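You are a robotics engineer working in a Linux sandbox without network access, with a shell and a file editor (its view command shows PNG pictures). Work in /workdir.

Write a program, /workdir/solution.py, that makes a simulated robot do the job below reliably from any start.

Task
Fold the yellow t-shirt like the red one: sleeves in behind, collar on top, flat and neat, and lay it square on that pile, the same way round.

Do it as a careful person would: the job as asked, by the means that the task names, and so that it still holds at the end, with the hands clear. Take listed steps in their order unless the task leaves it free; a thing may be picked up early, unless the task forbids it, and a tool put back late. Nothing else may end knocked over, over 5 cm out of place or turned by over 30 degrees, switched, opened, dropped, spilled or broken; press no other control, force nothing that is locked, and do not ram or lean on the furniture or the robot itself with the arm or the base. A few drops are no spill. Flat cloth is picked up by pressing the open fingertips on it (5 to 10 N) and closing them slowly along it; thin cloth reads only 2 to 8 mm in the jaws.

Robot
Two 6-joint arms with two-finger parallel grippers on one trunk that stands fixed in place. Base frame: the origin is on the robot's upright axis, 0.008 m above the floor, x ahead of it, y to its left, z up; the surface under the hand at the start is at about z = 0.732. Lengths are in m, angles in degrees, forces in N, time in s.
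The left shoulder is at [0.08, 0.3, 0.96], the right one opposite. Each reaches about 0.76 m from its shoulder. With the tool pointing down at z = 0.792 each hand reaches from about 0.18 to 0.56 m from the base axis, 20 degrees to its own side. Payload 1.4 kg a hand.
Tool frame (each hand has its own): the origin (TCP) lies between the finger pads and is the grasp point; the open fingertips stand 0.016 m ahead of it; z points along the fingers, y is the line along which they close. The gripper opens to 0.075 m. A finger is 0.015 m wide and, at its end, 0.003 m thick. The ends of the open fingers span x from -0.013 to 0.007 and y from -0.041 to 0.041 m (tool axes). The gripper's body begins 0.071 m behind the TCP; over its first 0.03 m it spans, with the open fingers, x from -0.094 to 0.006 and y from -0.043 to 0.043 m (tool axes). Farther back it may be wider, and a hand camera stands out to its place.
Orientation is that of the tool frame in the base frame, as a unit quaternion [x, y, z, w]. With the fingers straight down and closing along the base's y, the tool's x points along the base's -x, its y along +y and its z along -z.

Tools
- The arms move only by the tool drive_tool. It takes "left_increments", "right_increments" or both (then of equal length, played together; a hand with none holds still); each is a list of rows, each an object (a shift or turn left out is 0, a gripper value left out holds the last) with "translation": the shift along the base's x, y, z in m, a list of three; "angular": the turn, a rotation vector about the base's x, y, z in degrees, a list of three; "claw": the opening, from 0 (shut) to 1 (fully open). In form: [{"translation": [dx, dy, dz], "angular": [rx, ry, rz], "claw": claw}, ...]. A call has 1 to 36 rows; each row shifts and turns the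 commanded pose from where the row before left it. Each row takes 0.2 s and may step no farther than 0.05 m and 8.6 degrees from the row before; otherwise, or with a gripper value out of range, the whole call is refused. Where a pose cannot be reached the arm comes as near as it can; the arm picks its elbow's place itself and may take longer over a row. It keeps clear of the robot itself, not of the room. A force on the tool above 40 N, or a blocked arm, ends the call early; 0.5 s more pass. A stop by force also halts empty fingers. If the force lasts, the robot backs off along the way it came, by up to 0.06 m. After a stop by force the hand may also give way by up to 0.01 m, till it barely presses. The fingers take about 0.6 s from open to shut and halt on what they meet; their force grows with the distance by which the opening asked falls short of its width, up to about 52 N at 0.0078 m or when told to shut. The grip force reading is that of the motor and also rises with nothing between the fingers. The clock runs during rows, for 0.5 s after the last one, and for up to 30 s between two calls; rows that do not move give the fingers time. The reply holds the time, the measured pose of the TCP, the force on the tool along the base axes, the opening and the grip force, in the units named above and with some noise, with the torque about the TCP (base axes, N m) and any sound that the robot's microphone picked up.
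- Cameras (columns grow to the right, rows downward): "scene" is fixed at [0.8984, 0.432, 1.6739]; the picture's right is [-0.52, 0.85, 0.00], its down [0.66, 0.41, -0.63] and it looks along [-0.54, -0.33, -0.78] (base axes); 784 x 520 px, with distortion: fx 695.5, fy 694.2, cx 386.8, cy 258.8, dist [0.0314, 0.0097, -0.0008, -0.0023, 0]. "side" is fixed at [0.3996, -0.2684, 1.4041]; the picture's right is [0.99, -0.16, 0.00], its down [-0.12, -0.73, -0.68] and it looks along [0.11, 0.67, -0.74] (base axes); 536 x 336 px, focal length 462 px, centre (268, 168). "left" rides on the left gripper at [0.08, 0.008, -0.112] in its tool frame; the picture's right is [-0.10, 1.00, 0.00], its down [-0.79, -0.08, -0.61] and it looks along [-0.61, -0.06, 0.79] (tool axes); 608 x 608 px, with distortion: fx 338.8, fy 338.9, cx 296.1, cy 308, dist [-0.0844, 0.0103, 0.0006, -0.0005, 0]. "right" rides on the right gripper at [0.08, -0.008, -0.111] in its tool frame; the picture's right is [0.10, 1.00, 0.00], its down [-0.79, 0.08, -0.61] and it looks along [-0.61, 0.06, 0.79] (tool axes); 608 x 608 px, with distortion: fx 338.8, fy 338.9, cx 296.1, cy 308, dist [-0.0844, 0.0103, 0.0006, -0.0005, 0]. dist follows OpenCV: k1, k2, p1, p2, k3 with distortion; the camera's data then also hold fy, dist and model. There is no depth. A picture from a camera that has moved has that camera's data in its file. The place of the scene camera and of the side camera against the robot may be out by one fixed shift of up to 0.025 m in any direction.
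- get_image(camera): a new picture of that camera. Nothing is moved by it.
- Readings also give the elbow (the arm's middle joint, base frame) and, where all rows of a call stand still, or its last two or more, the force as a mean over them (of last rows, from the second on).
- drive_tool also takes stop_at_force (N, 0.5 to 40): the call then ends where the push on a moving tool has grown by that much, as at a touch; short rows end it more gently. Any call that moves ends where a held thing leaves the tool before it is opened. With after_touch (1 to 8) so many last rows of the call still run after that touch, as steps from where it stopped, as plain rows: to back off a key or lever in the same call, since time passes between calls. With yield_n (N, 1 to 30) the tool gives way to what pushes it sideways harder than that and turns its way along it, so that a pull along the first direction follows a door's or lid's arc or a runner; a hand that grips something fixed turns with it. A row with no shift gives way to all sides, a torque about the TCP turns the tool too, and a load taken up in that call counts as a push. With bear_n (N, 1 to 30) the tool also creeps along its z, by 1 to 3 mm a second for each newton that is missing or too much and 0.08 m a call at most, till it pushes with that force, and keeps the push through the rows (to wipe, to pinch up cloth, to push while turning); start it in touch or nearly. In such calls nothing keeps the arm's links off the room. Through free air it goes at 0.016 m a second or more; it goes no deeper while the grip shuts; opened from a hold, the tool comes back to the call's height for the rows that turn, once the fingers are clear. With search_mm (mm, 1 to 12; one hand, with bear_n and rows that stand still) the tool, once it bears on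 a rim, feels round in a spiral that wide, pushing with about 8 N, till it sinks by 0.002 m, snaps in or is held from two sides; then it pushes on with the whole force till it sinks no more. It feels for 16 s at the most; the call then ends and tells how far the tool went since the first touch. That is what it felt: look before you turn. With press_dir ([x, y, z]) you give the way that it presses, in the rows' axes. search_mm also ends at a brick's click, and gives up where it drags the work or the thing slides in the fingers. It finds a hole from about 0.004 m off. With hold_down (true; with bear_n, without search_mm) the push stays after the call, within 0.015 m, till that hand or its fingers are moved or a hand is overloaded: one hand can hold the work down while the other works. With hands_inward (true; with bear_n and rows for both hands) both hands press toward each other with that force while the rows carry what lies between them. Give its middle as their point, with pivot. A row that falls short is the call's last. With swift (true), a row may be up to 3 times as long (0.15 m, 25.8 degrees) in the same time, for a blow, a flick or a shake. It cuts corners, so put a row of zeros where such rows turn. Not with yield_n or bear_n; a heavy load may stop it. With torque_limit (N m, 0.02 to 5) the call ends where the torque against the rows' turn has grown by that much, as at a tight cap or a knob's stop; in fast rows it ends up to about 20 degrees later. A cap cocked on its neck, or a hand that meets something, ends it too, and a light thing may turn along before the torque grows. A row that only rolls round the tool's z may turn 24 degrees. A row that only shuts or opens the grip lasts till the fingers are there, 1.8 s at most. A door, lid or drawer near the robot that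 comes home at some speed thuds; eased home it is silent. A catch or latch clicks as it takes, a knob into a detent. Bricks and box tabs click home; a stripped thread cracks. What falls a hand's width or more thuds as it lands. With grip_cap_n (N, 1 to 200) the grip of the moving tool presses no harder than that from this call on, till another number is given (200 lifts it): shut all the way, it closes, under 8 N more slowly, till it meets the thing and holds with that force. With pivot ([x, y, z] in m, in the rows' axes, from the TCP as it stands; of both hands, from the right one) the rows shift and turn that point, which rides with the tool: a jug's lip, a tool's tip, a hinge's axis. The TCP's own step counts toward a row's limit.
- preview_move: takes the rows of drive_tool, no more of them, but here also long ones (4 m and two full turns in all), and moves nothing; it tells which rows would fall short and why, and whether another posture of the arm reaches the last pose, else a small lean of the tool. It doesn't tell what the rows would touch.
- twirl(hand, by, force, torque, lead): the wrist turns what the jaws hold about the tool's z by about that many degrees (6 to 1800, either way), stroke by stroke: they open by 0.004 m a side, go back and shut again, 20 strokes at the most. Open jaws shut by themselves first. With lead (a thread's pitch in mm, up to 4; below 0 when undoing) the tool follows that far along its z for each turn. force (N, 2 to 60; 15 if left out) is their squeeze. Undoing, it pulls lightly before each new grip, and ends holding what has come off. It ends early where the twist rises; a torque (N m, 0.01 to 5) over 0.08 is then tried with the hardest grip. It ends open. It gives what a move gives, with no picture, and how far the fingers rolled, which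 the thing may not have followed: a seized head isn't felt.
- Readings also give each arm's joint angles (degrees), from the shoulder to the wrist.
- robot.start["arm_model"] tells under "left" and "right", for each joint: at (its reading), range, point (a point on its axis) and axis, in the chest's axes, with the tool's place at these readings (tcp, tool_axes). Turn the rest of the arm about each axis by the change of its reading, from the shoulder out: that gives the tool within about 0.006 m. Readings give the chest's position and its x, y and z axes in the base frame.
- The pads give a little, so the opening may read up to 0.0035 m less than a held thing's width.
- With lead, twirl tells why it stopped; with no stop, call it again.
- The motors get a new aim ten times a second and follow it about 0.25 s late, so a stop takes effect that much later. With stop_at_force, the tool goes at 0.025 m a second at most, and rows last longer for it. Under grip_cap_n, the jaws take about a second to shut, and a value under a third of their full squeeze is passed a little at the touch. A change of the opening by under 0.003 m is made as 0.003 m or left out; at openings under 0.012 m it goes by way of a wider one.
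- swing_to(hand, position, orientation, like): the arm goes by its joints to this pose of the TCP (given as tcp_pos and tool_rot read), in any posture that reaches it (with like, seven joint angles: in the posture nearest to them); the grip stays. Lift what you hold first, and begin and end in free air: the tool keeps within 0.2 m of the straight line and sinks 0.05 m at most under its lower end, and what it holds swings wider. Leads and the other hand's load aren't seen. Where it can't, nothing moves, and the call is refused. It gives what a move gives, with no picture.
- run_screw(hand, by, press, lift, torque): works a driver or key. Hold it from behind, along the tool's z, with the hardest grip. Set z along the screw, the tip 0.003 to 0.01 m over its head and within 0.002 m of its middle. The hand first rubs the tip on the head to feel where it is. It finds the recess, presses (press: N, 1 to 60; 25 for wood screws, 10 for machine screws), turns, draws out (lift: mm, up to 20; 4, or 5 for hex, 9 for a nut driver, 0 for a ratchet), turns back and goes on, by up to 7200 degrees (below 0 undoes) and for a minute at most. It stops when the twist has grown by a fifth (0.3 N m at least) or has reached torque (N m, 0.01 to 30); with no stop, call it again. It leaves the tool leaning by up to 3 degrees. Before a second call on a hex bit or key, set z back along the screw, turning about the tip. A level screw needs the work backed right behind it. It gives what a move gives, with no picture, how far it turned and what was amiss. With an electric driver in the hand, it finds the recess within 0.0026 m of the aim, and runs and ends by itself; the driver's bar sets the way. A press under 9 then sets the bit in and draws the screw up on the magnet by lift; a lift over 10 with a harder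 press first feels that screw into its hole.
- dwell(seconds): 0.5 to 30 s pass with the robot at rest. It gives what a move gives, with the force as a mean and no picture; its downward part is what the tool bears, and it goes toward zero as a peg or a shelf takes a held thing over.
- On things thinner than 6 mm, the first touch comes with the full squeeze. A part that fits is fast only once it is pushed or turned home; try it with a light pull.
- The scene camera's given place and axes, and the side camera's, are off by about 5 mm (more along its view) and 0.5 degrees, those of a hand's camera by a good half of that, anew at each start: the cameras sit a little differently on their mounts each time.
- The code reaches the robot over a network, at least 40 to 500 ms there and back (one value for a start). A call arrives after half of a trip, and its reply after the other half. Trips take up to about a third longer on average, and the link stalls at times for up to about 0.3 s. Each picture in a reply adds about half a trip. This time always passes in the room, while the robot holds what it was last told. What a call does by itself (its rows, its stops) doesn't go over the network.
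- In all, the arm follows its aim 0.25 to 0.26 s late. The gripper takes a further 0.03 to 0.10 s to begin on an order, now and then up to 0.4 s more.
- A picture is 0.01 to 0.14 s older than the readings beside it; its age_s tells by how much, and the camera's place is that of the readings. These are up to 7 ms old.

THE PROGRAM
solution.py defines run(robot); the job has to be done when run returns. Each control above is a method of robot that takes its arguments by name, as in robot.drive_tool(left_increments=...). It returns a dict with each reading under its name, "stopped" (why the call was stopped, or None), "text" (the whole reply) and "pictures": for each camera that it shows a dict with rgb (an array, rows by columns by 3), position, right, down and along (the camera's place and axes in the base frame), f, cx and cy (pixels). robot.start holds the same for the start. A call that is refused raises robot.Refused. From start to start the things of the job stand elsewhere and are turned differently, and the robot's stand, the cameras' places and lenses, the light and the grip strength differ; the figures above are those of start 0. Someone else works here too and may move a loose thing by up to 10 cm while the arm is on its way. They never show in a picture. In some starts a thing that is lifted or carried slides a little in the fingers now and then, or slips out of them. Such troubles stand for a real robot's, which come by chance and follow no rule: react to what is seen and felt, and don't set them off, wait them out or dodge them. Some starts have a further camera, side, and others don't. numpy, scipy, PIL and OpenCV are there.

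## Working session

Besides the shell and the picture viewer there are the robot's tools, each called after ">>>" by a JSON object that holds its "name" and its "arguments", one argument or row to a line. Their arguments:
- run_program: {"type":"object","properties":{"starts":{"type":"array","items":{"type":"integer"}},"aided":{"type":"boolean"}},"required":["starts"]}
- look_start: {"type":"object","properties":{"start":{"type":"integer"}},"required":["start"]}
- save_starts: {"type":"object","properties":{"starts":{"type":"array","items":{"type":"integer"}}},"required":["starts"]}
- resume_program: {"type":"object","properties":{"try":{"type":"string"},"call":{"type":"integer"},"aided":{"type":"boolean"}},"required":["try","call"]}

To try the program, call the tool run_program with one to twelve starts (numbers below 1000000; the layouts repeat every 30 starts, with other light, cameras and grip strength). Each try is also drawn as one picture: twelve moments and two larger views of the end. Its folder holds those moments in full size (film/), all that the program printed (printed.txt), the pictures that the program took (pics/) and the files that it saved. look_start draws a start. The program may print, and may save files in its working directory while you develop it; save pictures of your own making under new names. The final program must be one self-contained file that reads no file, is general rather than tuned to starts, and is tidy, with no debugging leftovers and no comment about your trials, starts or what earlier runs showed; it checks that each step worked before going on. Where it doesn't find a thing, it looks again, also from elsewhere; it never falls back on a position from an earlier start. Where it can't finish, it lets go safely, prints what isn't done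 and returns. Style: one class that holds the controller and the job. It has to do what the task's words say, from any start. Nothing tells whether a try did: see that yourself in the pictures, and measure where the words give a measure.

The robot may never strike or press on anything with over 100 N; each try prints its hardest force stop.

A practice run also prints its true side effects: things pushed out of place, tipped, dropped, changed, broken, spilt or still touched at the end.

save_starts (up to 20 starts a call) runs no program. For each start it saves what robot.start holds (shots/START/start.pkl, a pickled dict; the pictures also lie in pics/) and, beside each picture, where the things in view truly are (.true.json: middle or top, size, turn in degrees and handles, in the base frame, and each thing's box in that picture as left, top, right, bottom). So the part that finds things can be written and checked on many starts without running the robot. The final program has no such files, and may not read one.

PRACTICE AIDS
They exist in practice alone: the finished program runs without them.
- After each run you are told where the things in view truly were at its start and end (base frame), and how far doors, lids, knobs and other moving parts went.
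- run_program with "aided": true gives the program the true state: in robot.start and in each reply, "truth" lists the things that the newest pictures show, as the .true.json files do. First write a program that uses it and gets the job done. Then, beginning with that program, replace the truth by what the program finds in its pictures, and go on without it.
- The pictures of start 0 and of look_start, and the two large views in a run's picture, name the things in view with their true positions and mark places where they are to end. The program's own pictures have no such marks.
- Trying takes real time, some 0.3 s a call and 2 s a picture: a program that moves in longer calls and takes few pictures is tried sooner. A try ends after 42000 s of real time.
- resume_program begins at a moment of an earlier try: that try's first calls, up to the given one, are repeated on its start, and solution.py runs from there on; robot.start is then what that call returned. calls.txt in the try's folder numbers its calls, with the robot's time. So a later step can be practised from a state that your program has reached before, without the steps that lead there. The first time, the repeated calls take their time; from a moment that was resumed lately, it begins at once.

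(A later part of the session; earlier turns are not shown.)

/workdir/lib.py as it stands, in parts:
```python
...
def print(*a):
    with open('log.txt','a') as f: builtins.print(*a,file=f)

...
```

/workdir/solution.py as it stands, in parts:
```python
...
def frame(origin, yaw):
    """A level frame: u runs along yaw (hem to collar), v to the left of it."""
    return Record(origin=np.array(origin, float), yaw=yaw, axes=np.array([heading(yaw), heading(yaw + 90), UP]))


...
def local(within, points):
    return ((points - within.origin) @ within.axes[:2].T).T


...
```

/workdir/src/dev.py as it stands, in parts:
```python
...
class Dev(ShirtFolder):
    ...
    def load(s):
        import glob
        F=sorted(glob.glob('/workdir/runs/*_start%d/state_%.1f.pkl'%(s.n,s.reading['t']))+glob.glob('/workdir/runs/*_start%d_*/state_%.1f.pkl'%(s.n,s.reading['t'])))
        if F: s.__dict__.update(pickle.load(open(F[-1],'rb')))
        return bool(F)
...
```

```bash
cd /workdir && cat src/b_3job.py; cat src/dev.py; cat exp.py
```

```text
    # ------------------------------------------------------------ folding the sides

    def turn_in(self, side, edge, home, bite, spare, ahead, height, drop, press):
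        """Turns the edge at (u, v), whose place in the open shirt is home, onto the back; v counts outward."""
        line = self.pile.size[1] / 2 - FOLD_INSET
        u, v = np.clip(home, edge - 0.04, edge + 0.04) - [0, bite]
        end = spot(self.shirt, u + ahead, side * (2 * line - v + spare), drop)
        inward = -side * self.shirt.axes[1]
        grips = [self.plan_grip(hand, spot(self.shirt, edge[0], side * edge[1]), bearing(inward), bite, end + 0.02 * inward)
                 for hand in SIDE]
        grip = min(filter(None, grips), key=lambda it: it.cost - 6 * SIDE[it.hand] * side, default=None)
        self.note("plan", grip and (grip.hand, grip.first.round(), grip.last.round()), edge, home)
        if grip is None:
            return False
        known = self.outline()
        if self.pinch([grip], press):
            path = self.arc(grip, self.arms[grip.hand].goal.tip, end, height * (v - line))
            self.move({grip.hand: path}, step=0.03, patience=6)
            self.let_go([grip.hand], inward)
        self.track(known[:, side * known[1] < line - 0.03])
        return True

    def fold_side(self, side):
        """Turns one side in, first by the hem's corner and then by the cuff, till nothing of it stands out."""
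        hem_tries = cuff_tries = 0
        while True:
            u, v = points = self.outline() * [[1], [side]]
            out = u[v > self.pile.size[1] / 2 + 0.032]
            if not len(out):
                self.top("sleeve")
                self.note("SIDE", [int(1000 * np.max(v[np.abs(u - at) < 0.02], initial=0)) for at in np.linspace(0.02, self.cut.length - 0.04, 5)])
                return
            if out.min() < 0.05 or out.max() < self.cut.length / 2:
                corner = points[:, np.argmax(v - (u if out.min() < 0.05 else 0))]
                reached = hem_tries < 4 and any(self.turn_in(
                    side, corner + [up, 0], (up, self.cut.half), bite=0.025 + 0.004 * hem_tries, spare=0.01, ahead=-0.006,
                    height=0.9, drop=0.012, press=2.5 + 0.5 * hem_tries) for up in (0.022, 0.035, 0.05, 0.07, 0.1))
                hem_tries += 1
            else:
                corner = points[:, np.argmax(v + 0.3 * u)]
                reached = cuff_tries < 4 and any(self.turn_in(
                    side, corner + along, self.cut.cuff[1] + along, bite=0.022 + 0.004 * cuff_tries, spare=0.022,
                    ahead=-0.008, height=0.7, drop=0.02, press=2.5 + 0.5 * cuff_tries)
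                    for along in np.outer((0, 0.4, 0.8), self.cut.cuff[0] - self.cut.cuff[1]))
                cuff_tries += 1
            if not reached:
                raise RuntimeError("a side of the shirt can't be turned in")

    # -------------------------------------------------------------- folding in half

    def draw_away(self, far):
        """Slides the strip away from the robot with the fingertips on its neck."""
        start, end = (spot(self.shirt, self.cut.length - 0.035 + u, 0) for u in (0, far))
        hand = "left" if end[1] > 0 else "right"
        axes = self.reach(hand, end + 0.03 * UP, attitude(bearing(end - self.arms[hand].point[0]), 10), 0).axes
        low = (0.009 * abs(axes[2, 0]) + 0.002) * UP
        self.step_aside(OTHER[hand])
        if (self.travel({hand: self.reach(hand, start + 0.07 * UP, axes, 0.06)})
                and self.unmoved(hand, "yellow", self.cloth, start + 0.004 * UP, 0.1)):
            self.move({hand: [pose(start + low + 0.01 * UP, axes, 0.06, rows=3), pose(start + low, axes, 0.06, 4, rows=3),
                              pose(end + low, axes, 0.06, 4, rows=10)]})
            self.move({hand: [self.reach(hand, self.arms[hand].goal.tip + 0.07 * UP, axes, 0.06, rows=4)]}, patience=4)
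        self.track(self.outline())
        self.note("DRAW", round(far, 3), self.shirt.origin[0].round(3))

    def hem_corners(self):
        """Where each hand is to take the strip's hem."""
        u, v = self.outline()
        across = {hand: side * ((side * v[u < u.min() + 0.04]).max() - 0.024) for hand, side in SIDE.items()}
        return {hand: spot(self.shirt, u[np.abs(v - at) < 0.01].min(), at) for hand, at in across.items()}

    def take_hem(self):
        """Pinches both corners of the hem, once they lie clear of the robot's trunk; returns the grips."""
        misses = 0
        for _ in range(7):
            corners = self.hem_corners()
            lacking = HEM_CLEAR + 0.004 * misses - min(corner[0] for corner in corners.values())
            if lacking > 0:
                self.draw_away(lacking + 0.028)
                continue
            pitch = 25 + max(0, 220 * (0.135 - np.linalg.norm(corners["left"] - corners["right"])))
            grips = [next(filter(None, (self.plan_grip(
                hand, corner, self.shirt.yaw - SIDE[hand] * slant, HEM_BITE + 0.003 * min(misses, 3),
                corner + (0.52 - corner[0]) * self.shirt.axes[0] + 0.03 * UP, SIDE[hand] * (slant + 10),
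                np.arange(pitch, 56, 5), -90 * SIDE[hand]) for slant in (10, 20, 0, 30, -10))), None)
                for hand, corner in corners.items()]
            self.note("plan", [grip and (grip.first.round(), grip.last.round()) for grip in grips])
            if all(grips) and self.pinch(grips, 2.5 + 0.3 * misses):
                return grips
            misses += 1
            self.track(self.outline())
        raise RuntimeError("the hem can't be picked up")

    def sight_collar(self):
        """(u, v) of the middle of the collar's end as the hands see it while they hold the hem over it, or None."""
        self.rest()
        self.views = [self.picture(hand) for hand in SIDE]
        u, v = local(self.shirt, self.places(np.argwhere(self.patch(self.views, "yellow", 0.005))))
        end = np.max(u[np.abs(v) < 0.08], initial=0)
        shoulders = v[(u > end - 0.035) & (np.abs(v) < 0.13)]
        if len(shoulders) and abs(np.ptp(shoulders) - self.pile.size[1]) < 0.05:
            return end, (shoulders.max() + shoulders.min()) / 2
        return None

    def fold_in_half(self):
        """Lifts the hem, which draws the collar within reach, and lays it on the shoulders."""
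        for _ in range(3):
            grips = self.take_hem()
            ahead = self.shirt.axes[0]
            draw = np.clip(spot(self.shirt, self.cut.length, 0)[0] - 0.54, 0, 0.2)
            back = np.clip(min(grip.inner[0] for grip in grips) - HEM_CLEAR - 0.005, 0, draw)
            rise = np.interp(draw - back, [0, 0.025, 0.07, 0.105], [0.085, 0.125, 0.18, 0.22])
            half = np.linalg.norm(grips[0].inner - grips[1].inner) / 2

            def paths(collar, middle):
                return {grip.hand: [self.reach(grip.hand, grip.inner - back * ahead + z * UP, attitude(*grip.first), 0)
                                    for z in (0.04, rise)] + self.arc(
                    grip, grip.inner - back * ahead + rise * UP,
                    spot(self.shirt, collar - HEM_SHORT - HEM_BITE, middle + HEM_SHIFT + SIDE[grip.hand] * half, 0.03), 0.13)
                    for grip in grips}

            over = self.move({hand: path[:7] for hand, path in paths(self.cut.length - draw, 0).items()}, 0.025, 8)
            if over and all(map(self.holding, SIDE)):
                collar = self.sight_collar() or self.sight_collar() or (self.cut.length - draw, 0)
                self.note("MID", round(collar[0] - self.cut.length + draw, 3), round(collar[1], 3))
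                self.move({hand: path[7:] for hand, path in paths(*collar).items()}, 0.02, 8)
                self.let_go(SIDE, ahead)
                self.travel({hand: pose([0.4, 0.25 * side, self.table + 0.2], attitude(-45 * side, 15), OPEN)
                             for hand, side in SIDE.items()})
                return spot(self.shirt, collar[0] - self.cut.length / 4, collar[1], PACKET_RIM)
            self.move({grip.hand: [self.reach(grip.hand, grip.inner + z * UP, attitude(*grip.first), 0) for z in (0.08, 0.015)]
                       for grip in grips}, 0.025, 8)
            self.let_go(SIDE, -0.4 * ahead)
            known = self.outline()
            self.track(known[:, known[0] > self.cut.length / 2])
            self.draw_away(max(0, self.outline()[0].min()) + 0.02)
        raise RuntimeError("the hem keeps slipping from the fingers")

    # ----------------------------------------------------------------- onto the pile

    def least_dip(self, tip, yaw, skew, lean, dips):
        """The flattest of dips at which the right hand can slide to tip and back out; infinite if none."""
        out = 0.06 * heading(yaw - lean * (90 + skew)) + 0.02 * UP
        return next((dip for dip in dips if all(self.comfortable("right", at, flipped(yaw, skew, dip, lean))
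                                                for at in (tip, tip + out))), np.inf)

    def plan_scoop(self, packet):
        """Where the right hand takes the packet's side, and at which skew, so that it can also lay it down."""
        u, v = local(packet, self.rim(self.cloth))
        sides = v[np.abs(u - GRIP_AHEAD) < 0.04]
        out = -sides.min() - GRIP_DEPTH
        hold, landing = spot(packet, GRIP_AHEAD, -out, 0.01), spot(self.pile, *LANDING + [GRIP_AHEAD, out, 0])
        plans = [Record(skew=skew, out=out, hang=sides.max() + out, landing=landing,
                        dip=self.least_dip(hold, packet.yaw, skew, 1, range(28, 60, 4)),
                        last_dip=self.least_dip(landing, self.pile.yaw, skew, -1, range(20, 80, 4)))
                 for skew in range(-15, 66, 5)]
        plan = min(plans, key=lambda it: 0.35 * abs(it.skew - 20) + it.dip + 0.6 * it.last_dip)
        if plan.dip + plan.last_dip == np.inf:
            raise RuntimeError("the folded shirt or the pile is out of reach")
        self.note("CARRY", plan.skew, plan.dip, plan.last_dip)
        return plan

    def scoop(self, place):
        """Slides a finger under the packet's right side and shuts on all its layers; returns it and the plan."""
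        glide = 0.0025
        for attempt in range(5):
            self.find_pile()
            packet = self.measure_packet(place, self.shirt.yaw)
            self.top("packet", packet, 0.015, half=(0.16, 0.15))
            self.note("PACKET", (1000 * packet.size).astype(int), round(packet.yaw - self.shirt.yaw, 1))
            if np.abs(packet.size - self.pile.size).max() > 0.08:
                raise RuntimeError("the shirt hasn't folded to the size of the pile")
            place = spot(packet, 0, 0, PACKET_RIM)
            plan = self.plan_scoop(packet)
            # Pushed along the table at a skew, the fingertip jams: it goes in square and swivels under the cloth.
            inward, aslant = packet.axes[1], heading(packet.yaw + 90 - plan.skew)
            square, skewed = (flipped(packet.yaw, skew, plan.dip, 1) for skew in (0, plan.skew))
            hold = spot(packet, GRIP_AHEAD, -plan.out, glide)
            under = hold - 0.03 * aslant + 0.02 * inward
            beside = under - (GRIP_DEPTH + 0.016 + (under - hold) @ inward) * inward
            above = self.jaw(beside + 0.07 * UP, square, GAPE)
            if not (self.travel({"right": above}) and self.unmoved("right", "yellow", self.cloth, beside + 0.01 * UP, 0.12)):
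                continue
            shut = self.move({"right": [
                self.jaw(beside + 0.01 * UP, square, GAPE), self.jaw(beside, square, GAPE, 1),
                self.jaw(under, square, GAPE, 1, rows=6), self.jaw(hold - 0.01 * aslant + 0.002 * UP, skewed, GAPE, rows=1),
                self.jaw(hold + 0.005 * UP, skewed, 0, rows=5), self.jaw(hold + 0.012 * UP, skewed, 0)]}, patience=2)
            self.seen("held", "right")
            self.note("HELD", self.reading["right_grip_width"], self.reading["right_finger_force"])
            if not shut or not self.holding("right", 0.005 - 0.0005 * attempt):
                glide += -0.001 if shut else 0.004
            elif attempt > 1 or self.unmoved("left", "red", self.pile.mask, spot(self.pile, 0, 0, 0.03), 0.16, 0.13):
                return packet, plan
            self.move({"right": [self.jaw(at + 0.005 * UP, axes, GAPE) for at, axes in
                                 [(hold, skewed), (under, square)] * shut + [(beside, square)]] + [above]}, patience=6)
        raise RuntimeError("the folded shirt can't be picked up whole")

    def across_pile(self, plan, waypoints, rows=2):
        """Poses of the right hand for waypoints of the packet's way across the pile."""
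        pile, path = self.pile, []
        for far, high, lean, share in waypoints:
            # The folded end lags behind. A twist about the hem brings it level, while the hem stays on the pile.
            twist = share * (32 - 0.35 * plan.skew)
            right = far * plan.hang + 0.06 * np.sin(np.radians(twist))
            axes = flipped(pile.yaw + twist, plan.skew, plan.last_dip, lean)
            goal = self.reach("right", plan.landing + high * plan.hang * UP - right * pile.axes[1], axes, 0, rows=rows)
            swung_ahead = -goal.axes @ axes.T @ UP @ pile.axes[0]
            goal.tip -= high * (0.014 + 0.08 * swung_ahead) * pile.axes[0]
            path.append(goal)
        return path

    def carry(self, path):
        """Takes the packet through waypoints; True if it is still held."""
        done = self.move({"right": path}, step=0.047, patience=8)
        held = self.holding("right", 0.002)
        if held and not done:
            raise RuntimeError("the arm was stopped on its way to the pile")
        return held

    def draw_to_pile(self, place):
        """Drags the packet up to the pile by its side, while the left hand's camera watches; returns the plan."""
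        post = np.array([0.34, 0.28, 1.06])
        for _ in range(3):
            self.travel({"left": self.reach("left", post, attitude(bearing(self.pile.origin - post), 30), OPEN)})
            packet, plan = self.scoop(place)
            lift = [self.reach("right", spot(packet, GRIP_AHEAD, left - plan.out, z),
                               flipped(packet.yaw, plan.skew, plan.dip, lean), 0)
                    for left, z, lean in ((0.005, 0.05, 0.75), (0, 0.095, 0.5))]
            if self.carry(lift + self.across_pile(plan, APPROACH)):
                return plan
            self.survey()
            place = self.rim(self.cloth).mean(0) + PACKET_RIM * UP
        raise RuntimeError("the folded shirt keeps slipping from the fingers")

    def lay_on_pile(self, plan):
        """Turns the packet over like a page, which brings the collar on top.

        Its lower edge rests on the pile throughout, for the side fold would drop open if it hung free.
        """
        if not (self.carry(self.across_pile(plan, TURN_OVER)) and self.carry(self.across_pile(plan, LAY_DOWN, 4))):
            raise RuntimeError("the folded shirt slipped from the fingers over the pile")
        axes = self.arms["right"].goal.axes
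        out = (GRIP_DEPTH + 0.03) / np.cos(np.radians(plan.skew)) * heading(self.pile.yaw + 90 + plan.skew)
        self.move({"right": [self.jaw(plan.landing + by, axes, 0.04, rows=4) for by in (0, out, out + 0.05 * UP)]},
                  patience=8)

    def finish_off(self):
        """Pats the shirt flat and makes sure that it lies square on the pile."""
        top = spot(self.pile, 0, 0, PILE_TOP + PACKET_RIM)
        self.pat(self.measure_packet(top, self.pile.yaw))
        packet = self.measure_packet(top, self.pile.yaw)
        self.note("DONE")
        points = local(self.pile, self.rim(self.cloth))
        edges = np.array([points.max(1), -points.min(1)]) - self.pile.size / 2
        if np.abs(packet.size - self.pile.size).max() > 0.025:
            raise RuntimeError("the shirt on the pile hasn't the size of the others")
        if np.abs(edges).max() > 0.025 or abs(packet.yaw - self.pile.yaw) > 10:
            raise RuntimeError("the shirt doesn't lie square on the pile")

    # --------------------------------------------------------------------- the job

    def do_job(self):
        try:
            views = self.calibrate()
            self.map_table(views)
            self.pile = self.measure_pile(views)
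            self.find_pile()
            self.find_shirt()
            for side in (-1, 1):
                self.fold_side(side)
            self.lay_on_pile(self.draw_to_pile(self.fold_in_half()))
            self.finish_off()
        except (RuntimeError, self.robot.Refused) as trouble:
            print("Not done:", trouble)
        finally:
            self.withdraw()


def run(robot):
    ShirtFolder(robot).do_job()


import os, re, time, pickle, builtins
class Dev(ShirtFolder):
    def __init__(s,robot):
        s.t0=time.time(); s.truth={}; s.n=int(re.findall(r'start(\d+)',os.getcwd())[0]); s.k=0
        s.upd(robot.start); np.set_printoptions(suppress=True,precision=4,linewidth=200)
        super().__init__(robot)
    def upd(s,r):
        for t in r.get('truth') or []: s.truth[t['name']]=t
    def note(s,*a):
        with open('log.txt','a') as f: builtins.print(*a,file=f)
    def move(s,paths,*a,**k):
        ok=super().move(paths,*a,**k); r=s.reading
        import sys
        s.note('%s t=%.1f real=%.0f'%(sys._getframe(1).f_code.co_name,r['t'],time.time()-s.t0),('DRIFT' if any(s.arms[h].adrift for h in paths) else '') if ok else 'FAIL '+str(r['stopped'])+str([v for k,v in r.items() if 'out of reach' in k]))
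        for h in paths:
            p=s.true_pose(h);g=paths[h][-1]
            s.note('   ',h[0],(p.tip-s.table*UP).round(4),'err',((p.tip-g.tip)*1000).round(1),np.degrees(turn_between(g.axes,p.axes)).round(1),'F',r[h+'_force'],'w',r[h+'_grip_width'],r[h+'_finger_force'],'q',np.degrees(s.joints(h)).round().astype(int))
        return ok
    def picture(s,h):
        real=s.robot
        class Tap:
            def get_image(_,**k):
                r=real.get_image(**k); s.upd(r); return r
        s.robot=Tap()
        try: return super().picture(h)
        finally: s.robot=real
    def snap(s,tag,*cams,top=0.005):
        s.k+=1
        for c in cams:
            if c.startswith('top'):
                v=s.picture(c[3:]); X,Y=np.meshgrid(np.arange(0.8,0.1,-.001),np.arange(0.5,-0.7,-.001),indexing='ij')
                a,b=s.project(v,np.stack([X,Y,X*0+s.table+top],-1)); im=cv2.remap(v.rgb,a.astype('f'),b.astype('f'),cv2.INTER_CUBIC)
            elif c in SIDE: im=s.picture(c).rgb
            else:
                try: r=s.robot.get_image(camera=c)
                except s.robot.Refused: continue
                s.upd(r); im=r['pictures'][c]['rgb']
            cv2.imwrite(f'{tag}_{c}.jpg',im[...,::-1])
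        y=s.truth.get('yellow t-shirt')
        if y: s.note('SNAP',tag,y['own_corners'],y['neck'],'top %.3f'%(y['top_z']-s.table),y['lies_open'])
    def true_shirt(s):
        y=s.truth['yellow t-shirt']; c=np.array(y['own_corners']); o=(c[0]+c[1])/2; ang=bearing(np.array(y['neck'])-o); o[2]=s.table
        return (lambda u,v,z=0:o+u*heading(ang)+v*heading(ang+90)+z*UP),ang
    def corner(s,i):
        c=np.array(s.truth['yellow t-shirt']['own_corners'][i]); c[2]=s.table; return c
    def seen(s,tag,*cams):
        if tag in s.show: s.snap('%02d%s'%(s.k,tag),*cams)
    show=()
    def top(s,tag,F=None,z=0.008,views=None,half=(0.24,0.2)):
        s.k+=1
        if F is None: F=frame(s.places(np.argwhere(s.cloth)).mean(0),s.shirt.yaw)
        U,V=np.meshgrid(np.arange(half[0],-half[0],-.001),np.arange(half[1],-half[1],-.001),indexing='ij');P=F.origin+U[...,None]*F.axes[0]+V[...,None]*F.axes[1];P[...,2]=s.table+z
        o=[cv2.remap(v.rgb,*[a.astype('f') for a in s.project(v,P)],cv2.INTER_CUBIC) for v in views or s.views]
        if tag in('end','packet'): [cv2.rectangle(i,(60,60),(240,260),(255,0,255),1) for i in o]
        cv2.imwrite('T%02d%s.jpg'%(s.k,tag),max(o,key=lambda i:(i[30:-30,70:-70].max(2)>70).sum())[...,::-1])
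        y=s.truth.get('yellow t-shirt')
        if y: s.note('TOP',tag,'top %.3f'%(y['top_z']-s.table),y['lies_open'],local(s.shirt,np.array(y['own_corners']+[y['neck']])).T.round(3).tolist())
    def save(s,tag):
        keep={k:v for k,v in s.__dict__.items() if k not in('robot','o','show','t0','reading')}
        pickle.dump(keep,open('state_%.1f.pkl'%s.reading['t'],'wb')); s.note('SAVED',tag,s.reading['t'])
    def load(s):
        import glob
        F=sorted(glob.glob('/workdir/runs/*_start%d/state_%.1f.pkl'%(s.n,s.reading['t']))+glob.glob('/workdir/runs/*_start%d_*/state_%.1f.pkl'%(s.n,s.reading['t'])))
        if F: s.__dict__.update(pickle.load(open(F[-1],'rb')))
        return bool(F)
    def measure_packet(s,point,yaw):
        k=super().measure_packet(point,yaw)
        if point[2]-s.table>0.04:
            r=s.truth.get('folded red t-shirt')
            P=frame([*r['centre'][:2],s.table],r['yaw']+90) if r else s.pile
            s.top('end',P,0.056,half=(0.16,0.15)); u,v=local(P,s.rim(s.cloth)); mm=lambda a:(1000*np.array(a)).round().astype(int)
            s.note('END',mm(local(P,k.origin)),'%.0f'%(k.yaw-P.yaw),mm(k.size),mm([u.min(),u.max(),v.min(),v.max()])); s.gap(); s.save('end')
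        elif s.truth: s.note('NECK',(1000*local(k,np.array(s.truth['yellow t-shirt']['neck']))).astype(int))
        return k
    def gap(s):
        y=s.truth.get('yellow t-shirt')
        if y: c=np.array(y['own_corners']); s.note('GAP',int(1000*np.linalg.norm(c[0]-c[1])),int(1000*np.linalg.norm(c[2]-c[3])))
    def scoop(s,*a):
        r=super().scoop(*a); s.gap(); return r
    def fold_in_half(s):
        s.save('strip'); s.place=super().fold_in_half(); s.save('half'); return s.place
def run(robot):
    c=Dev(robot); c.show=SHOW
    globals().update({**BASE,**V.get(c.n,{}),**V.get(int(re.findall(r'runs/(\d+)',os.getcwd())[0]),{})})
    if c.load(): resumed(c)
    else: c.do_job()
SHOW=()
BASE={}
V={}
def resumed(c):
    c.lay_on_pile(c.draw_to_pile(c.place)); c.finish_off(); c.withdraw()
```

```bash
cd /workdir && sed -n 225,345p src/a_head.py
```

```text
        arm = self.arms[hand]
        q, _ = self.inverse(hand, goal.tip, goal.axes, arm.q)
        arm.way = np.clip(arm.way + (q - arm.q) / np.radians(0.4), -1, 1)
        tip, axes, jacobian, _ = self.forward(hand, q)
        aim = q - self.joint_error(hand, q) + STICTION * arm.way - goal.press * jacobian[2] / STIFFNESS
        aim_tip, aim_axes = self.forward(hand, aim)[:2]
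        axes = aim_axes @ axes.T @ goal.axes
        tcp = goal.tip - arm.fit[9:12] + aim_tip - tip - axes @ TIP
        shift, spin = tcp - arm.command[0], turn_between(arm.command[1], axes)
        shift *= min(1, 0.0495 / (np.linalg.norm(shift) + 1e-9))
        spin *= min(1, np.radians(8.5) / (np.linalg.norm(spin) + 1e-9))
        row = {"translation": shift.tolist(), "angular": np.degrees(spin).tolist()}
        if goal.width != arm.width:
            row["claw"] = float(np.clip(goal.width / OPEN, 0, 1))
        arm.command = (arm.command[0] + shift, turn(spin) @ arm.command[1])
        arm.q, arm.goal, arm.width, goal.way = q, goal, goal.width, arm.way
        return row

    def move(self, paths, step=0.035, patience=0):
        """Plays a list of waypoints for each hand named; False at a stop or after more short rows than patience."""
        goals = {hand: [self.arms[hand].goal] for hand in paths}
        for ends in zip(*paths.values()):
            starts = [part[-1] for part in goals.values()]
            spins = [turn_between(a.axes, b.axes) for a, b in zip(starts, ends)]
            count = int(np.ceil(max(max(np.linalg.norm(b.tip - a.tip) / step, np.degrees(np.linalg.norm(s)) / 7.5,
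                                        b.rows) for a, b, s in zip(starts, ends, spins))))
            for part, a, b, spin in zip(goals.values(), starts, ends, spins):
                part += [pose(a.tip + t * (b.tip - a.tip), turn(t * spin) @ a.axes, a.width + t * (b.width - a.width),
                              a.press + t * (b.press - a.press)) for t in np.linspace(0, 1, count + 1)[1:]]
        first, total = 1, max(map(len, goals.values()))
        while first < total:
            self.reading = self.robot.drive_tool(**{
                hand + "_increments": [self.row_to(hand, goal) for goal in part[first:first + 36]]
                for hand, part in goals.items()})
            stopped = self.reading["stopped"]
            if not stopped and "out of reach" not in self.reading["text"]:
                first += 36
                continue
            row = re.search(r"row (\d+)", self.reading["text"])
            first = min(total, first + (max(1, int(row[1])) if row else 36))
            for hand, part in goals.items():
                self.arms[hand].width, self.arms[hand].adrift = part[first - 1].width, True
                self.resync(hand, 0.0 if stopped else part[first - 1].way)
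            if stopped or not patience:
                return False
            patience -= 1
        return True

    def travel(self, goals):
        """Takes hands to poses through free air, their joints turning evenly."""
        paths = {}
        for hand, goal in goals.items():
            arm = self.arms[hand]
            paths[hand] = []
            for q in np.linspace(arm.q, self.inverse(hand, goal.tip, goal.axes)[0], 5)[1:-1]:
                tip, axes = self.forward(hand, q)[:2]
                tip = tip + arm.fit[9:12]
                tip[2] = max(tip[2], min(arm.goal.tip[2], goal.tip[2]))
                paths[hand].append(pose(tip, axes, goal.width))
            paths[hand].append(goal)
        arrived = self.move(paths, step=0.045)
        for hand in goals:
            if arrived and self.arms[hand].adrift:
                self.anchor(hand)
        return arrived

    def rest(self):
        self.reading = self.robot.dwell(seconds=0.5)

    def step_aside(self, hand):
        return self.travel({hand: pose([0.27, 0.35 * SIDE[hand], 1.01], attitude(-45 * SIDE[hand], 18), OPEN)})

    def touch_table(self, hand, place):
        """Feels for the bare table at a place; lists the touch, if there was one, for adjust."""
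        arm = self.arms[hand]
        above = pose(place + 0.1 * UP, attitude(bearing(place - arm.point[0])), 0)
        self.travel({hand: above})
        self.move({hand: [pose(place + 0.02 * UP, above.axes, 0)]})
        self.reading = self.robot.drive_tool(
            **{hand + "_increments": [{"translation": [0, 0, -0.003]}] * 20}, stop_at_force=7)
        self.resync(hand)
        terms = self.twist_terms(hand, self.joints(hand), arm.goal.tip)[2]
        touched = self.reading["stopped"] and abs(arm.goal.tip[2] - self.table) < 0.012
        felt = [(hand, arm.goal.tip[2] - terms @ arm.fit[:12], terms)] if touched else []
        self.move({hand: [above]})
        return felt

    # --------------------------------------------------------------------- cameras

    def picture(self, hand):
        """A picture of a hand's camera, with what is needed to correct its pose."""
        shot = self.robot.get_image(camera=hand)["pictures"][hand]
        place = np.array(shot["position"], float)
        axes = Rotation.from_matrix(np.array([shot["right"], shot["down"], shot["along"]]).T).as_matrix()
        terms = np.c_[self.twist_terms(hand, self.joints(hand), place), np.kron(np.eye(2), axes)]
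        return Record(hand=hand, shot=shot, rgb=np.asarray(shot["rgb"]), place=place, axes=axes, terms=terms)

    def camera_pose(self, view):
        twist = view.terms @ self.arms[view.hand].fit
        return view.place + twist[:3], turn(twist[3:]) @ view.axes

    def project(self, view, points):
        place, axes = self.camera_pose(view)
        seen = ((points - place) @ axes).astype(np.float32)
        depth = np.maximum(seen[..., 2], 1e-3)
        x, y = np.clip(seen[..., 0] / depth, -1.6, 1.6), np.clip(seen[..., 1] / depth, -1.6, 1.6)
        shot = view.shot
        k1, k2, p1, p2, k3 = map(float, shot.get("dist", np.zeros(5)))
        r2 = x * x + y * y
        gain = 1 + r2 * (k1 + r2 * (k2 + r2 * k3))
        return ((x * gain + 2 * p1 * x * y + p2 * (r2 + 2 * x * x)) * shot["f"] + shot["cx"],
                (y * gain + p1 * (r2 + 2 * y * y) + 2 * p2 * x * y) * shot.get("fy", shot["f"]) + shot["cy"])

    def from_above(self, view, image, height):
        """An image of a view laid onto the map, as if all that it shows lay at that height."""
        columns, rows = self.project(view, np.stack([MAP_X, MAP_Y, np.full_like(MAP_X, height)], -1))
        return cv2.remap(image, columns.astype(np.float32), rows.astype(np.float32), cv2.INTER_LINEAR)

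    @staticmethod
    def colours(view):
        """Masks of the yellow shirt, the red shirt and the table top."""
```

```bash
cd /workdir && python3 s.py 035 PACKET CARRY END; python3 s.py 034 PACKET CARRY END;  python3 s.py 033 PACKET CARRY END; python3 -c "import pyflakes" ; cat ed.py g.py s.py
```

```text
600 top PAC [200 190] -2.2 CAR 20 28 20 END [-1 16] -3 [205 167] [-106 101 -70 100]|[-2 14] -5 [200 173] [-106 102 -74 102]
601 top PAC [194 185] -2.2 CAR 20 28 20 END [3 0] 2 [194 184] [-90 102 -94 92]|[2 1] 0 [196 182] [-96 100 -90 92]
602 top PAC [205 170] 0.3 CAR 55 28 20 END [6 -2] -5 [202 166] [-101 103 -81 87]|[3 -2] -2 [206 160] [-103 104 -80 81]
603 top PAC [188 181] -3.0 CAR 20 28 20 END [7 -8] 6 [185 178] [-82 103 -104 81]|[3 -3] 4 [191 175] [-91 101 -94 85]
604 top PAC [193 197] -2.1 CAR 40 28 20 END [11 19] 0 [208 170] [-93 115 -66 104]|[9 17] -2 [199 172] [-93 106 -71 102]
606 top PAC [195 183] -0.1 CAR 25 28 20 END [3 -3] -2 [193 183] [-97 101 -93 90]|[3 -1] -2 [196 181] [-97 103 -90 89]
608 top PAC [203 183] -1.2 CAR 15 28 20 END [-1 1] -2 [204 182] [-105 101 -91 93]|[-2 4] -1 [205 181] [-106 100 -87 95]
609 top PAC [202 166] 0.5 CAR 20 28 20 END [4 -4] -1 [196 172] [-95 103 -88 82]|[2 1] 0 [198 166] [-97 101 -82 84]
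611 top PAC [206 173] -0.5 CAR 5 28 20 END [-1 -3] 3 [203 174] [-99 102 -93 86]|[-1 2] 1 [203 178] [-102 101 -89 92]
612 top PAC [198 174] -3.1 CAR 20 28 24 END [1 1] -2 [194 180] [-99 99 -88 93]|[2 -2] -4 [195 181] [-101 99 -90 92]
617 top PAC [199 178] -3.2 CAR 20 28 20 END [3 -10] -0 [194 187] [-94 100 -103 84]|[2 -8] -0 [196 186] [-96 100 -101 84]
618 top PAC [194 178] 0.5 CAR 10 28 20 END [8 -3] -0 [194 181] [-89 105 -93 88]|[9 0] 3 [196 176] [-91 105 -89 88]
515 top 21 31 40 78 70 PAC [200 177] -2.7 CAR 20 28 20 END [0 -13] -2 [196 182] [-101 99 -104 78]|[-1 -10] -2 [201 177] [-103 100 -98 82]
517 top 25 28 45 89 76 PAC [201 186] -0.8 CAR 20 28 20 END [-6 -4] 5 [186 172] [-104 91 -85 85]|[-8 0] 2 [195 167] [-108 91 -82 84]
520 top 29 35 40 82 74 PAC [200 187] -4.6 CAR 20 28 20 END [-7 4] -4 [199 170] [-111 91 -86 89]|[-8 4] -5 [199 174] [-111 94 -90 91]
522 top 21 26 36 76 74 PAC [199 178] -0.8 CAR 15 28 24 END [-1 1] -1 [199 181] [-102 99 -89 92]|[-1 1] -1 [199 181] [-102 99 -89 92] pat t=275.6 FAIL ["row 1 (row 1: meet the robot's body; short by 0.013 m and 0.0 degrees)" travel t=278.2 DRIFT
523 top 24 29 36 81 73 PAC [198 171] -1.9 CAR 50 28 20 END [6 3] -6 [200 165] [-100 101 -73 95]|[1 4] -5 [194 163] [-100 101 -79 92]
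529 top 24 38 38 84 76 PAC [198 181] -2.1 CAR 20 28 20 END [-6 10] 2 [198 174] [-103 95 -79 97]|[-6 8] -1 [194 178] [-103 92 -80 97]
545 top 24 30 37 81 70 PAC [194 187] 0.2 CAR 20 28 20 END [1 -7] -1 [192 195] [-95 98 -104 91]|[-1 -4] -1 [197 191] [-100 97 -99 91]
547 top 26 26 41 83 75 PAC [200 185] -0.4 CAR 20 28 20 END [-3 3] 1 [186 172] [-98 91 -82 89]|[-8 6] -2 [205 168] [-113 93 -78 91]
550 top 32 39 38 90 76 PAC [198 186] 1.2 CAR 20 28 20 END [8 -3] 1 [197 189] [-90 107 -98 92]|[4 1] 4 [199 188] [-96 107 -91 96]
552 top 25 28 37 95 92 PAC [195 182] -1.1 CAR 15 28 24 END [1 -3] -1 [189 190] [-95 96 -99 93]|[1 0] -1 [190 186] [-95 97 -93 94] pat t=263.9 FAIL ["row 1 (row 1: meet the robot's body; short by 0.02 m and 0.0 degrees)"] travel t=266.4 DRIFT
553 top 26 33 43 85 72 PAC [201 167] 0.3 CAR 50 28 20 END [6 -9] -5 [205 165] [-102 104 -85 80]|[-1 -7] -2 [204 158] [-106 103 -87 75] pinch t=99.3 FAIL ["row 2 (row 2: the arm can't take that pose from this posture; short by pinch t=100.8 DRIFT pinch t=102.2 DRIFT
559 top 24 24 41 80 71 PAC [197 170] 0.1 CAR 20 28 20 END [-3 -10] -0 [197 170] [-102 95 -94 76]|[-5 -7] -0 [199 169] [-104 95 -91 78]
457 top 35 25 37 87 73 PAC [202 177] -0.7 CAR 20 28 20 END [-7 -3] 11 [187 164] [-111 95 -77 77]|[-9 0] 6 [199 158] [-114 95 -78 86]
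460 top 30 37 38 88 76 PAC [198 178] 0.9 CAR 20 28 20 END [7 3] 7 [193 165] [-96 109 -79 90]|[5 3] 10 [195 165] [-99 109 -79 94]
462 top 24 27 37 91 79 PAC [200 183] -5.5 CAR 15 28 24 END [-1 -5] 0 [203 170] [-103 100 -90 80]|[-1 -3] 0 [206 170] [-103 102 -88 82] pat t=268.2 FAIL ["row 1 (row 1: meet the robot's body; short by 0.049 m and 9.0 degrees)" travel t=272.3 DRIFT
463 top 26 28 39 97 79 PAC [193 185] 1.2 CAR 50 28 20 END [15 5] -1 [199 153] [-84 113 -72 82]|[4 -3] -1 [197 158] [-96 101 -82 77]
466 top 23 25 37 81 73 PAC [198 180] -1.5 CAR 20 28 20 END [3 -5] 3 [195 183] [-94 103 -100 87]|[2 -3] 4 [198 180] [-100 102 -97 91]
469 top 23 30 40 86 78 PAC [197 180] -1.1 CAR 20 28 20 END [-1 13] 2 [187 168] [-97 94 -70 97]|[-7 11] 1 [197 171] [-105 92 -76 96]
487 top 23 27 37 93 78 PAC [199 188] 1.4 CAR 20 28 20 END [-6 -5] 14 [186 174] [-114 96 -80 89]|[-10 0] 9 [196 170] [-115 95 -79 90]
490 top 35 35 38 96 75 PAC [202 179] -2.8 CAR 20 28 20 END [15 -1] 16 [184 189] [-93 119 -82 92]|[11 1] 8 [200 183] [-97 116 -84 96]
492 top 26 27 34 76 71 PAC [201 173] -1.9 CAR 15 28 24 END [-4 -13] 1 [199 176] [-102 97 -102 75]|[-1 -12] -0 [199 175] [-101 99 -99 76] pat t=226.0 FAIL ["row 1 (row 1: meet the robot's body; short by 0.051 m and 8.0 degrees)" travel t=229.8 DRIFT
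493 top 25 30 34 81 72 PAC [196 181] -1.5 CAR 50 28 20 END [5 -10] 3 [197 173] [-90 106 -100 77]|[2 -10] 3 [198 172] [-93 104 -98 76]
496 top 22 25 35 83 74 PAC [200 177] -2.1 CAR 20 28 20 END [3 -9] 2 [198 178] [-97 104 -98 81]|[0 -6] 4 [199 176] [-103 103 -95 86]
499 top 24 31 42 101 80 PAC [196 192] 0.0 CAR 20 28 20 END [8 4] 11 [184 171] [-94 110 -75 95]|[-1 6] 5 [198 172] [-105 103 -74 95]
def edit(f,*pairs):
    s=open(f).read()
    for a,b in zip(pairs[::2],pairs[1::2]):
        assert s.count(a)==1,(s.count(a),a)
        s=s.replace(a,b)
    open(f,'w').write(s)
def method(f,name,new):
    import re
    s=open(f).read(); a=s.index('    def '+name+'('); m=re.search(r'\n(    def |    @|    # ---)',s[a+5:]); b=a+5+m.start()+1 if m else len(s)
    open(f,'w').write(s[:a]+(new.strip('\n')+'\n\n' if new else '')+s[b:])
import sys,glob,re,cv2,numpy as np,os
# g.py prefix cols height pattern[:index] ... : grid over all runs of a prefix
pre,cols,h=sys.argv[1],int(sys.argv[2]),int(sys.argv[3]); ims=[]
pre,*only=pre.split(',')
for d in sorted(glob.glob(f'runs/{pre}_*'),key=lambda d:int(re.findall(r'start(\d+)',d)[0])):
    n=re.findall(r'start(\d+)',d)[0]
    if only and n not in only: continue
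    for p in sys.argv[4:]:
        p,*i=p.split(':'); F=sorted(glob.glob(f'{d}/{p}'))
        if i: F=[F[int(i[0])]] if -len(F)<=int(i[0])<len(F) else [None]
        for f in F:
            m=cv2.imread(f) if f else np.zeros((480,400,3),np.uint8); m=cv2.resize(m,(int(m.shape[1]*h/m.shape[0]),h),interpolation=cv2.INTER_AREA); t=n+' '+os.path.basename(f or '')[:-4]
            cv2.putText(m,t,(4,14),0,0.45,(0,0,0),3);cv2.putText(m,t,(4,14),0,0.45,(255,255,255),1); ims.append(m)
rows=[np.hstack(ims[i:i+cols]) for i in range(0,len(ims),cols)];W=max(r.shape[1] for r in rows)
cv2.imwrite('pics/m.png',np.vstack([np.pad(r,((0,0),(0,W-r.shape[1]),(0,0))) for r in rows]))
import sys,glob,re
for d in sorted(glob.glob(f'runs/{sys.argv[1]}_*'),key=lambda d:int(re.findall(r'start(\d+)',d)[0])):
    t=open(d+'/log.txt').read()
    o=[d[14:],'top',*[x[2:].lstrip('0') for x in re.findall(r'TOP \w+ top ([\d.]+)',t)]]
    for k in sys.argv[2:]:
        f=re.findall(r'(?m)^'+k+r' ([^\n]*)',t)
        if f: o+=[k[:3],'|'.join(f)]
    o+=[re.sub(r'real=\d+ |None|the arm would |\(1 is.*?\)','',x)[:90] for x in re.findall(r'\w+ t=\S+ real=\d+ (?:FAIL|DRIFT)[^\n]*|plan None',t)][:3]
    print(re.sub(' +',' ',' '.join(o)).replace(', ',' ').replace('[ ','['))Traceback (most recent call last):
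  File "<string>", line 1, in <module>
    import pyflakes
ModuleNotFoundError: No module named 'pyflakes'
```

```bash
cd /workdir && sed -n 343,392p src/a_head.py; ls runs | tail -15; ls runs/035_*start600* runs/035_*start600*/film; ls runs/035_*start600*/pics | tail -8; df -h /workdir | tail -1
```

```text
    @staticmethod
    def colours(view):
        """Masks of the yellow shirt, the red shirt and the table top."""
        hue, saturation, value = cv2.split(cv2.cvtColor(cv2.GaussianBlur(view.rgb, (0, 0), 0.8), cv2.COLOR_RGB2HSV))
        return Record(yellow=(hue >= 15) & (hue <= 38) & (saturation > 70) & (value > 60),
                      red=((hue <= 8) | (hue >= 168)) & (saturation > 95) & (value > 55),
                      table=(hue >= 90) & (hue <= 120) & (saturation > 50) & (value > 70))

    # ----------------------------------------------------------------- calibration

    def table_grain(self, view):
        """The table's mottle in a view, from above, and where it is seen."""
        bare = cv2.erode(self.colours(view).table.astype(np.float32), np.ones((7, 7)))
        grey = np.log(cv2.GaussianBlur(view.rgb.astype(np.float32).sum(2), (0, 0), 0.8) + 10)
        grey, bare = cv2.split(self.from_above(view, cv2.merge([grey, bare]), self.table))
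        near = map_distance(view.place) < 2.3 * (view.place[2] - self.table)
        bare = cv2.erode(((bare > 0.99) & near).astype(np.float32), np.ones((5, 5)))
        fine, coarse = (cv2.GaussianBlur(grey * bare, (0, 0), s) / (cv2.GaussianBlur(bare, (0, 0), s) + 1e-6)
                        for s in (1, 4))
        return np.clip(fine - coarse, -0.03, 0.03) * bare, cv2.blur(bare, (37, 37))

    @staticmethod
    def match_grain(first, second, search):
        """Rows of (row, column) in one map and (row, column) of the same mottle in the other."""
        half, found = 18, []
        padded = cv2.copyMakeBorder(second[0], *[search] * 4, cv2.BORDER_CONSTANT)
        shared = ((first[1] > 0.8) & (second[1] > 0.6))[half:-half:half, half:-half:half]
        for i, j in np.argwhere(shared) * half:
            size = 2 * half + 1
            score = cv2.matchTemplate(padded[i:i + size + 2 * search, j:j + size + 2 * search],
                                      first[0][i:i + size, j:j + size], cv2.TM_CCORR_NORMED)
            a, b = np.unravel_index(score.argmax(), score.shape)
            if score[a, b] > 0.55 and 0 < min(a, b) and max(a, b) < 2 * search:
                da, db = ((s[2] - s[0]) / (4 * s[1] - 2 * s[0] - 2 * s[2] + 1e-9)
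                          for s in (score[a - 1:a + 2, b], score[a, b - 1:b + 2]))
                found.append((i + half, j + half, i + half + a + da - search, j + half + b + db - search))
        found = np.array(found).reshape(-1, 4)
        if len(found) < 7:
            return found[:0]
        warp, agree = cv2.findHomography(found[:, :2], found[:, 2:], cv2.RANSAC, 1.0)
        if warp is None or agree.sum() < 7:
            return found[:0]
        found = found[agree[:, 0] > 0]
        return found[np.linspace(0, len(found) - 1, min(len(found), 24)).astype(int)]

    def match_views(self, views, search):
        """Pairs of sight lines, in their cameras' axes, that meet on the table."""
        grains = [self.table_grain(view) for view in views]
        indices, rays = [np.zeros((0, 2), int)], [np.zeros((0, 2, 3))]
        for i in range(len(views)):
034_start552
034_start553
034_start559
035_start600
035_start601
035_start602
035_start603
035_start604
035_start606
035_start608
035_start609
035_start611
035_start612
035_start617
035_start618
runs/035_start600:
T01sleeve.jpg
T02sleeve.jpg
T03packet.jpg
T04end.jpg
T05end.jpg
calls.txt
film
film.png
log.txt
pics
printed.txt
solution.py
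state_138.7.pkl
state_160.7.pkl
state_200.4.pkl
state_225.1.pkl

runs/035_start600/film:
00_0s.png
01_18s.png
02_40s.png
03_52s.png
04_68s.png
05_87s.png
06_104s.png
07_124s.png
08_152s.png
09_172s.png
10_205s.png
11_234s.png
139_right.json
139_right.png
142_left.json
142_left.png
150_right.json
150_right.png
158_right.json
158_right.png
/dev/vda        252G  8.7G   73G  11% /
```

```bash
cd /workdir && python3 - <<'E'
import pickle,glob,re,solution
import numpy as np
for d in sorted(glob.glob('runs/034_*'))[:12]:
    F=sorted(glob.glob(d+'/state_*.pkl'),key=lambda f:float(re.findall(r'state_([\d.]+)\.pkl',f)[0]))
    s=pickle.load(open(F[-1],'rb'))
    t=s['truth']
    if d.endswith('515'):
        for k,v in t.items(): print(k,v)
    y=t['yellow t-shirt']
    print(d,{k:y[k] for k in y if k in('size','yaw','centre','top_z')}, re.findall(r'(?m)^END ([^\n]*)',open(d+'/log.txt').read())[-1])
E
```

```text
yellow t-shirt {'name': 'yellow t-shirt', 'centre': [0.381, -0.39, 0.784], 'corners': [[0.27, -0.358, 0.787], [0.349, -0.506, 0.777], [0.502, -0.409, 0.777], [0.418, -0.273, 0.792]], 'top_z': 0.802, 'own_corners': [[0.448, -0.327, 0.777], [0.475, -0.398, 0.777], [0.385, -0.338, 0.782], [0.418, -0.412, 0.793]], 'lies_open': 0.28, 'neck': [0.469, -0.34, 0.774]}
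folded red t-shirt {'name': 'folded red t-shirt', 'centre': [0.385, -0.381, 0.762], 'size': [0.18, 0.199, 0.02], 'yaw': -58.0, 'tilt': 0, 'foot_top_z': [0.752, 0.772]}
folded white t-shirt {'name': 'folded white t-shirt', 'centre': [0.386, -0.374, 0.742], 'size': [0.18, 0.199, 0.02], 'yaw': -61.0, 'tilt': 0, 'foot_top_z': [0.729, 0.754]}
lint roller {'name': 'lint roller', 'centre': [0.805, -0.456, 0.757], 'size': [0.217, 0.051, 0.051], 'yaw': -88.0, 'tilt': 0, 'foot_top_z': [0.732, 0.783], 'handles': [[0.803, -0.4, 0.758]]}
runs/034_start515 {'centre': [0.381, -0.39, 0.784], 'top_z': 0.802} [ -1 -10] -2 [201 177] [-103  100  -98   82]
runs/034_start517 {'centre': [0.49, -0.307, 0.793], 'top_z': 0.816} [-8  0] 2 [195 167] [-108   91  -82   84]
runs/034_start520 {'centre': [0.49, -0.453, 0.787], 'top_z': 0.808} [-8  4] -5 [199 174] [-111   94  -90   91]
runs/034_start522 {'centre': [0.26, -0.332, 0.785], 'top_z': 0.807} [-1  1] -1 [199 181] [-102   99  -89   92]
runs/034_start523 {'centre': [0.487, -0.312, 0.799], 'top_z': 0.82} [1 4] -5 [194 163] [-100  101  -79   92]
runs/034_start529 {'centre': [0.395, -0.452, 0.786], 'top_z': 0.809} [-6  8] -1 [194 178] [-103   92  -80   97]
runs/034_start545 {'centre': [0.377, -0.388, 0.798], 'top_z': 0.816} [-1 -4] -1 [197 191] [-100   97  -99   91]
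runs/034_start547 {'centre': [0.485, -0.304, 0.8], 'top_z': 0.823} [-8  6] -2 [205 168] [-113   93  -78   91]
runs/034_start550 {'centre': [0.496, -0.446, 0.795], 'top_z': 0.818} [4 1] 4 [199 188] [-96 107 -91  96]
runs/034_start552 {'centre': [0.262, -0.336, 0.788], 'top_z': 0.826} [1 0] -1 [190 186] [-95  97 -93  94]
runs/034_start553 {'centre': [0.48, -0.321, 0.801], 'top_z': 0.82} [-1 -7] -2 [204 158] [-106  103  -87   75]
runs/034_start559 {'centre': [0.399, -0.461, 0.789], 'top_z': 0.807} [-5 -7] -0 [199 169] [-104   95  -91   78]
```

```bash
cd /workdir && python3 - <<'E'
import pickle,glob,re,solution
from solution import *
for d in sorted(glob.glob('runs/03[34]_*')):
    F=sorted(glob.glob(d+'/state_*.pkl'),key=lambda f:float(re.findall(r'state_([\d.]+)\.pkl',f)[0]))
    s=pickle.load(open(F[-1],'rb'))
    t=s['truth']
    y=t['yellow t-shirt']; r=t['folded red t-shirt']
    P=frame([*r['centre'][:2],0],r['yaw']+90)
    c=(1000*local(P,np.array(y['corners']+[y['neck']]))).T.round().astype(int)
    print(d[-3:],c.tolist(), int(1000*(y['top_z']-r['foot_top_z'][1])), re.findall(r'(?m)^END ([^\n]*)',open(d+'/log.txt').read())[-1])
E
```

```text
457 [[-106, 72], [-96, -68], [90, -63], [57, 89], [78, 9]] 32 [-9  0] 6 [199 158] [-114   95  -78   86]
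460 [[-93, 64], [-64, -70], [108, -60], [73, 93], [93, 12]] 35 [5 3] 10 [195 165] [-99 109 -79  94]
462 [[-95, -81], [94, -78], [92, 66], [-87, 76], [94, -2]] 37 [-1 -3] 0 [206 170] [-103  102  -88   82]
463 [[-98, -59], [88, -75], [79, 72], [-88, 73], [85, -13]] 38 [ 4 -3] -1 [197 158] [-96 101 -82  77]
466 [[-93, 73], [-80, -87], [92, -78], [82, 82], [93, 7]] 32 [ 2 -3] 4 [198 180] [-100  102  -97   91]
469 [[-95, 89], [-98, -67], [76, -70], [68, 94], [84, 13]] 36 [-7 11] 1 [197 171] [-105   92  -76   96]
487 [[-112, 62], [-94, -63], [89, -65], [53, 93], [78, 8]] 37 [-10   0] 9 [196 170] [-115   95  -79   90]
490 [[-89, 71], [-62, -74], [114, -71], [71, 94], [102, 13]] 33 [11  1] 8 [200 183] [-97 116 -84  96]
492 [[-92, 75], [-97, -84], [87, -82], [75, 78], [89, -5]] 29 [ -1 -12] -0 [199 175] [-101   99  -99   76]
493 [[-92, -83], [92, -77], [84, 74], [-85, 74], [91, -2]] 32 [  2 -10] 3 [198 172] [-93 104 -98  76]
496 [[-98, 67], [-82, -92], [89, -79], [71, 87], [92, 4]] 33 [ 0 -6] 4 [199 176] [-103  103  -95   86]
499 [[-102, 70], [-71, -60], [91, -68], [66, 95], [91, 9]] 38 [-1  6] 5 [198 172] [-105  103  -74   95]
515 [[-85, 80], [-97, -87], [84, -86], [85, 74], [93, -10]] 30 [ -1 -10] -2 [201 177] [-103  100  -98   82]
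517 [[-101, 76], [-97, -70], [83, -77], [68, 81], [82, -1]] 35 [-8  0] 2 [195 167] [-108   91  -82   84]
520 [[-81, 93], [-109, -64], [71, -90], [84, 78], [85, -8]] 34 [-8  4] -5 [199 174] [-111   94  -90   91]
522 [[-96, -80], [80, -81], [81, 84], [-92, 86], [89, 3]] 34 [-1  1] -1 [199 181] [-102   99  -89   92]
523 [[-99, -65], [81, -80], [88, 76], [-77, 98], [92, -8]] 32 [1 4] -5 [194 163] [-100  101  -79   92]
529 [[-99, 83], [-96, -74], [77, -71], [69, 93], [83, 3]] 35 [-6  8] -1 [194 178] [-103   92  -80   97]
545 [[-86, 85], [-97, -86], [80, -89], [81, 88], [90, -3]] 28 [-1 -4] -1 [197 191] [-100   97  -99   91]
547 [[-92, 89], [-106, -66], [79, -74], [69, 89], [83, 2]] 35 [-8  6] -2 [205 168] [-113   93  -78   91]
550 [[-92, 86], [-81, -74], [96, -74], [77, 94], [95, 9]] 34 [4 1] 4 [199 188] [-96 107 -91  96]
552 [[-95, -74], [84, -88], [79, 85], [-75, 87], [89, -14]] 51 [1 0] -1 [190 186] [-95  97 -93  94]
553 [[-108, -69], [85, -84], [89, 66], [-82, 78], [88, -19]] 31 [-1 -7] -2 [204 158] [-106  103  -87   75]
559 [[-96, 78], [-100, -80], [78, -85], [70, 80], [86, -3]] 30 [-5 -7] -0 [199 169] [-104   95  -91   78]
```

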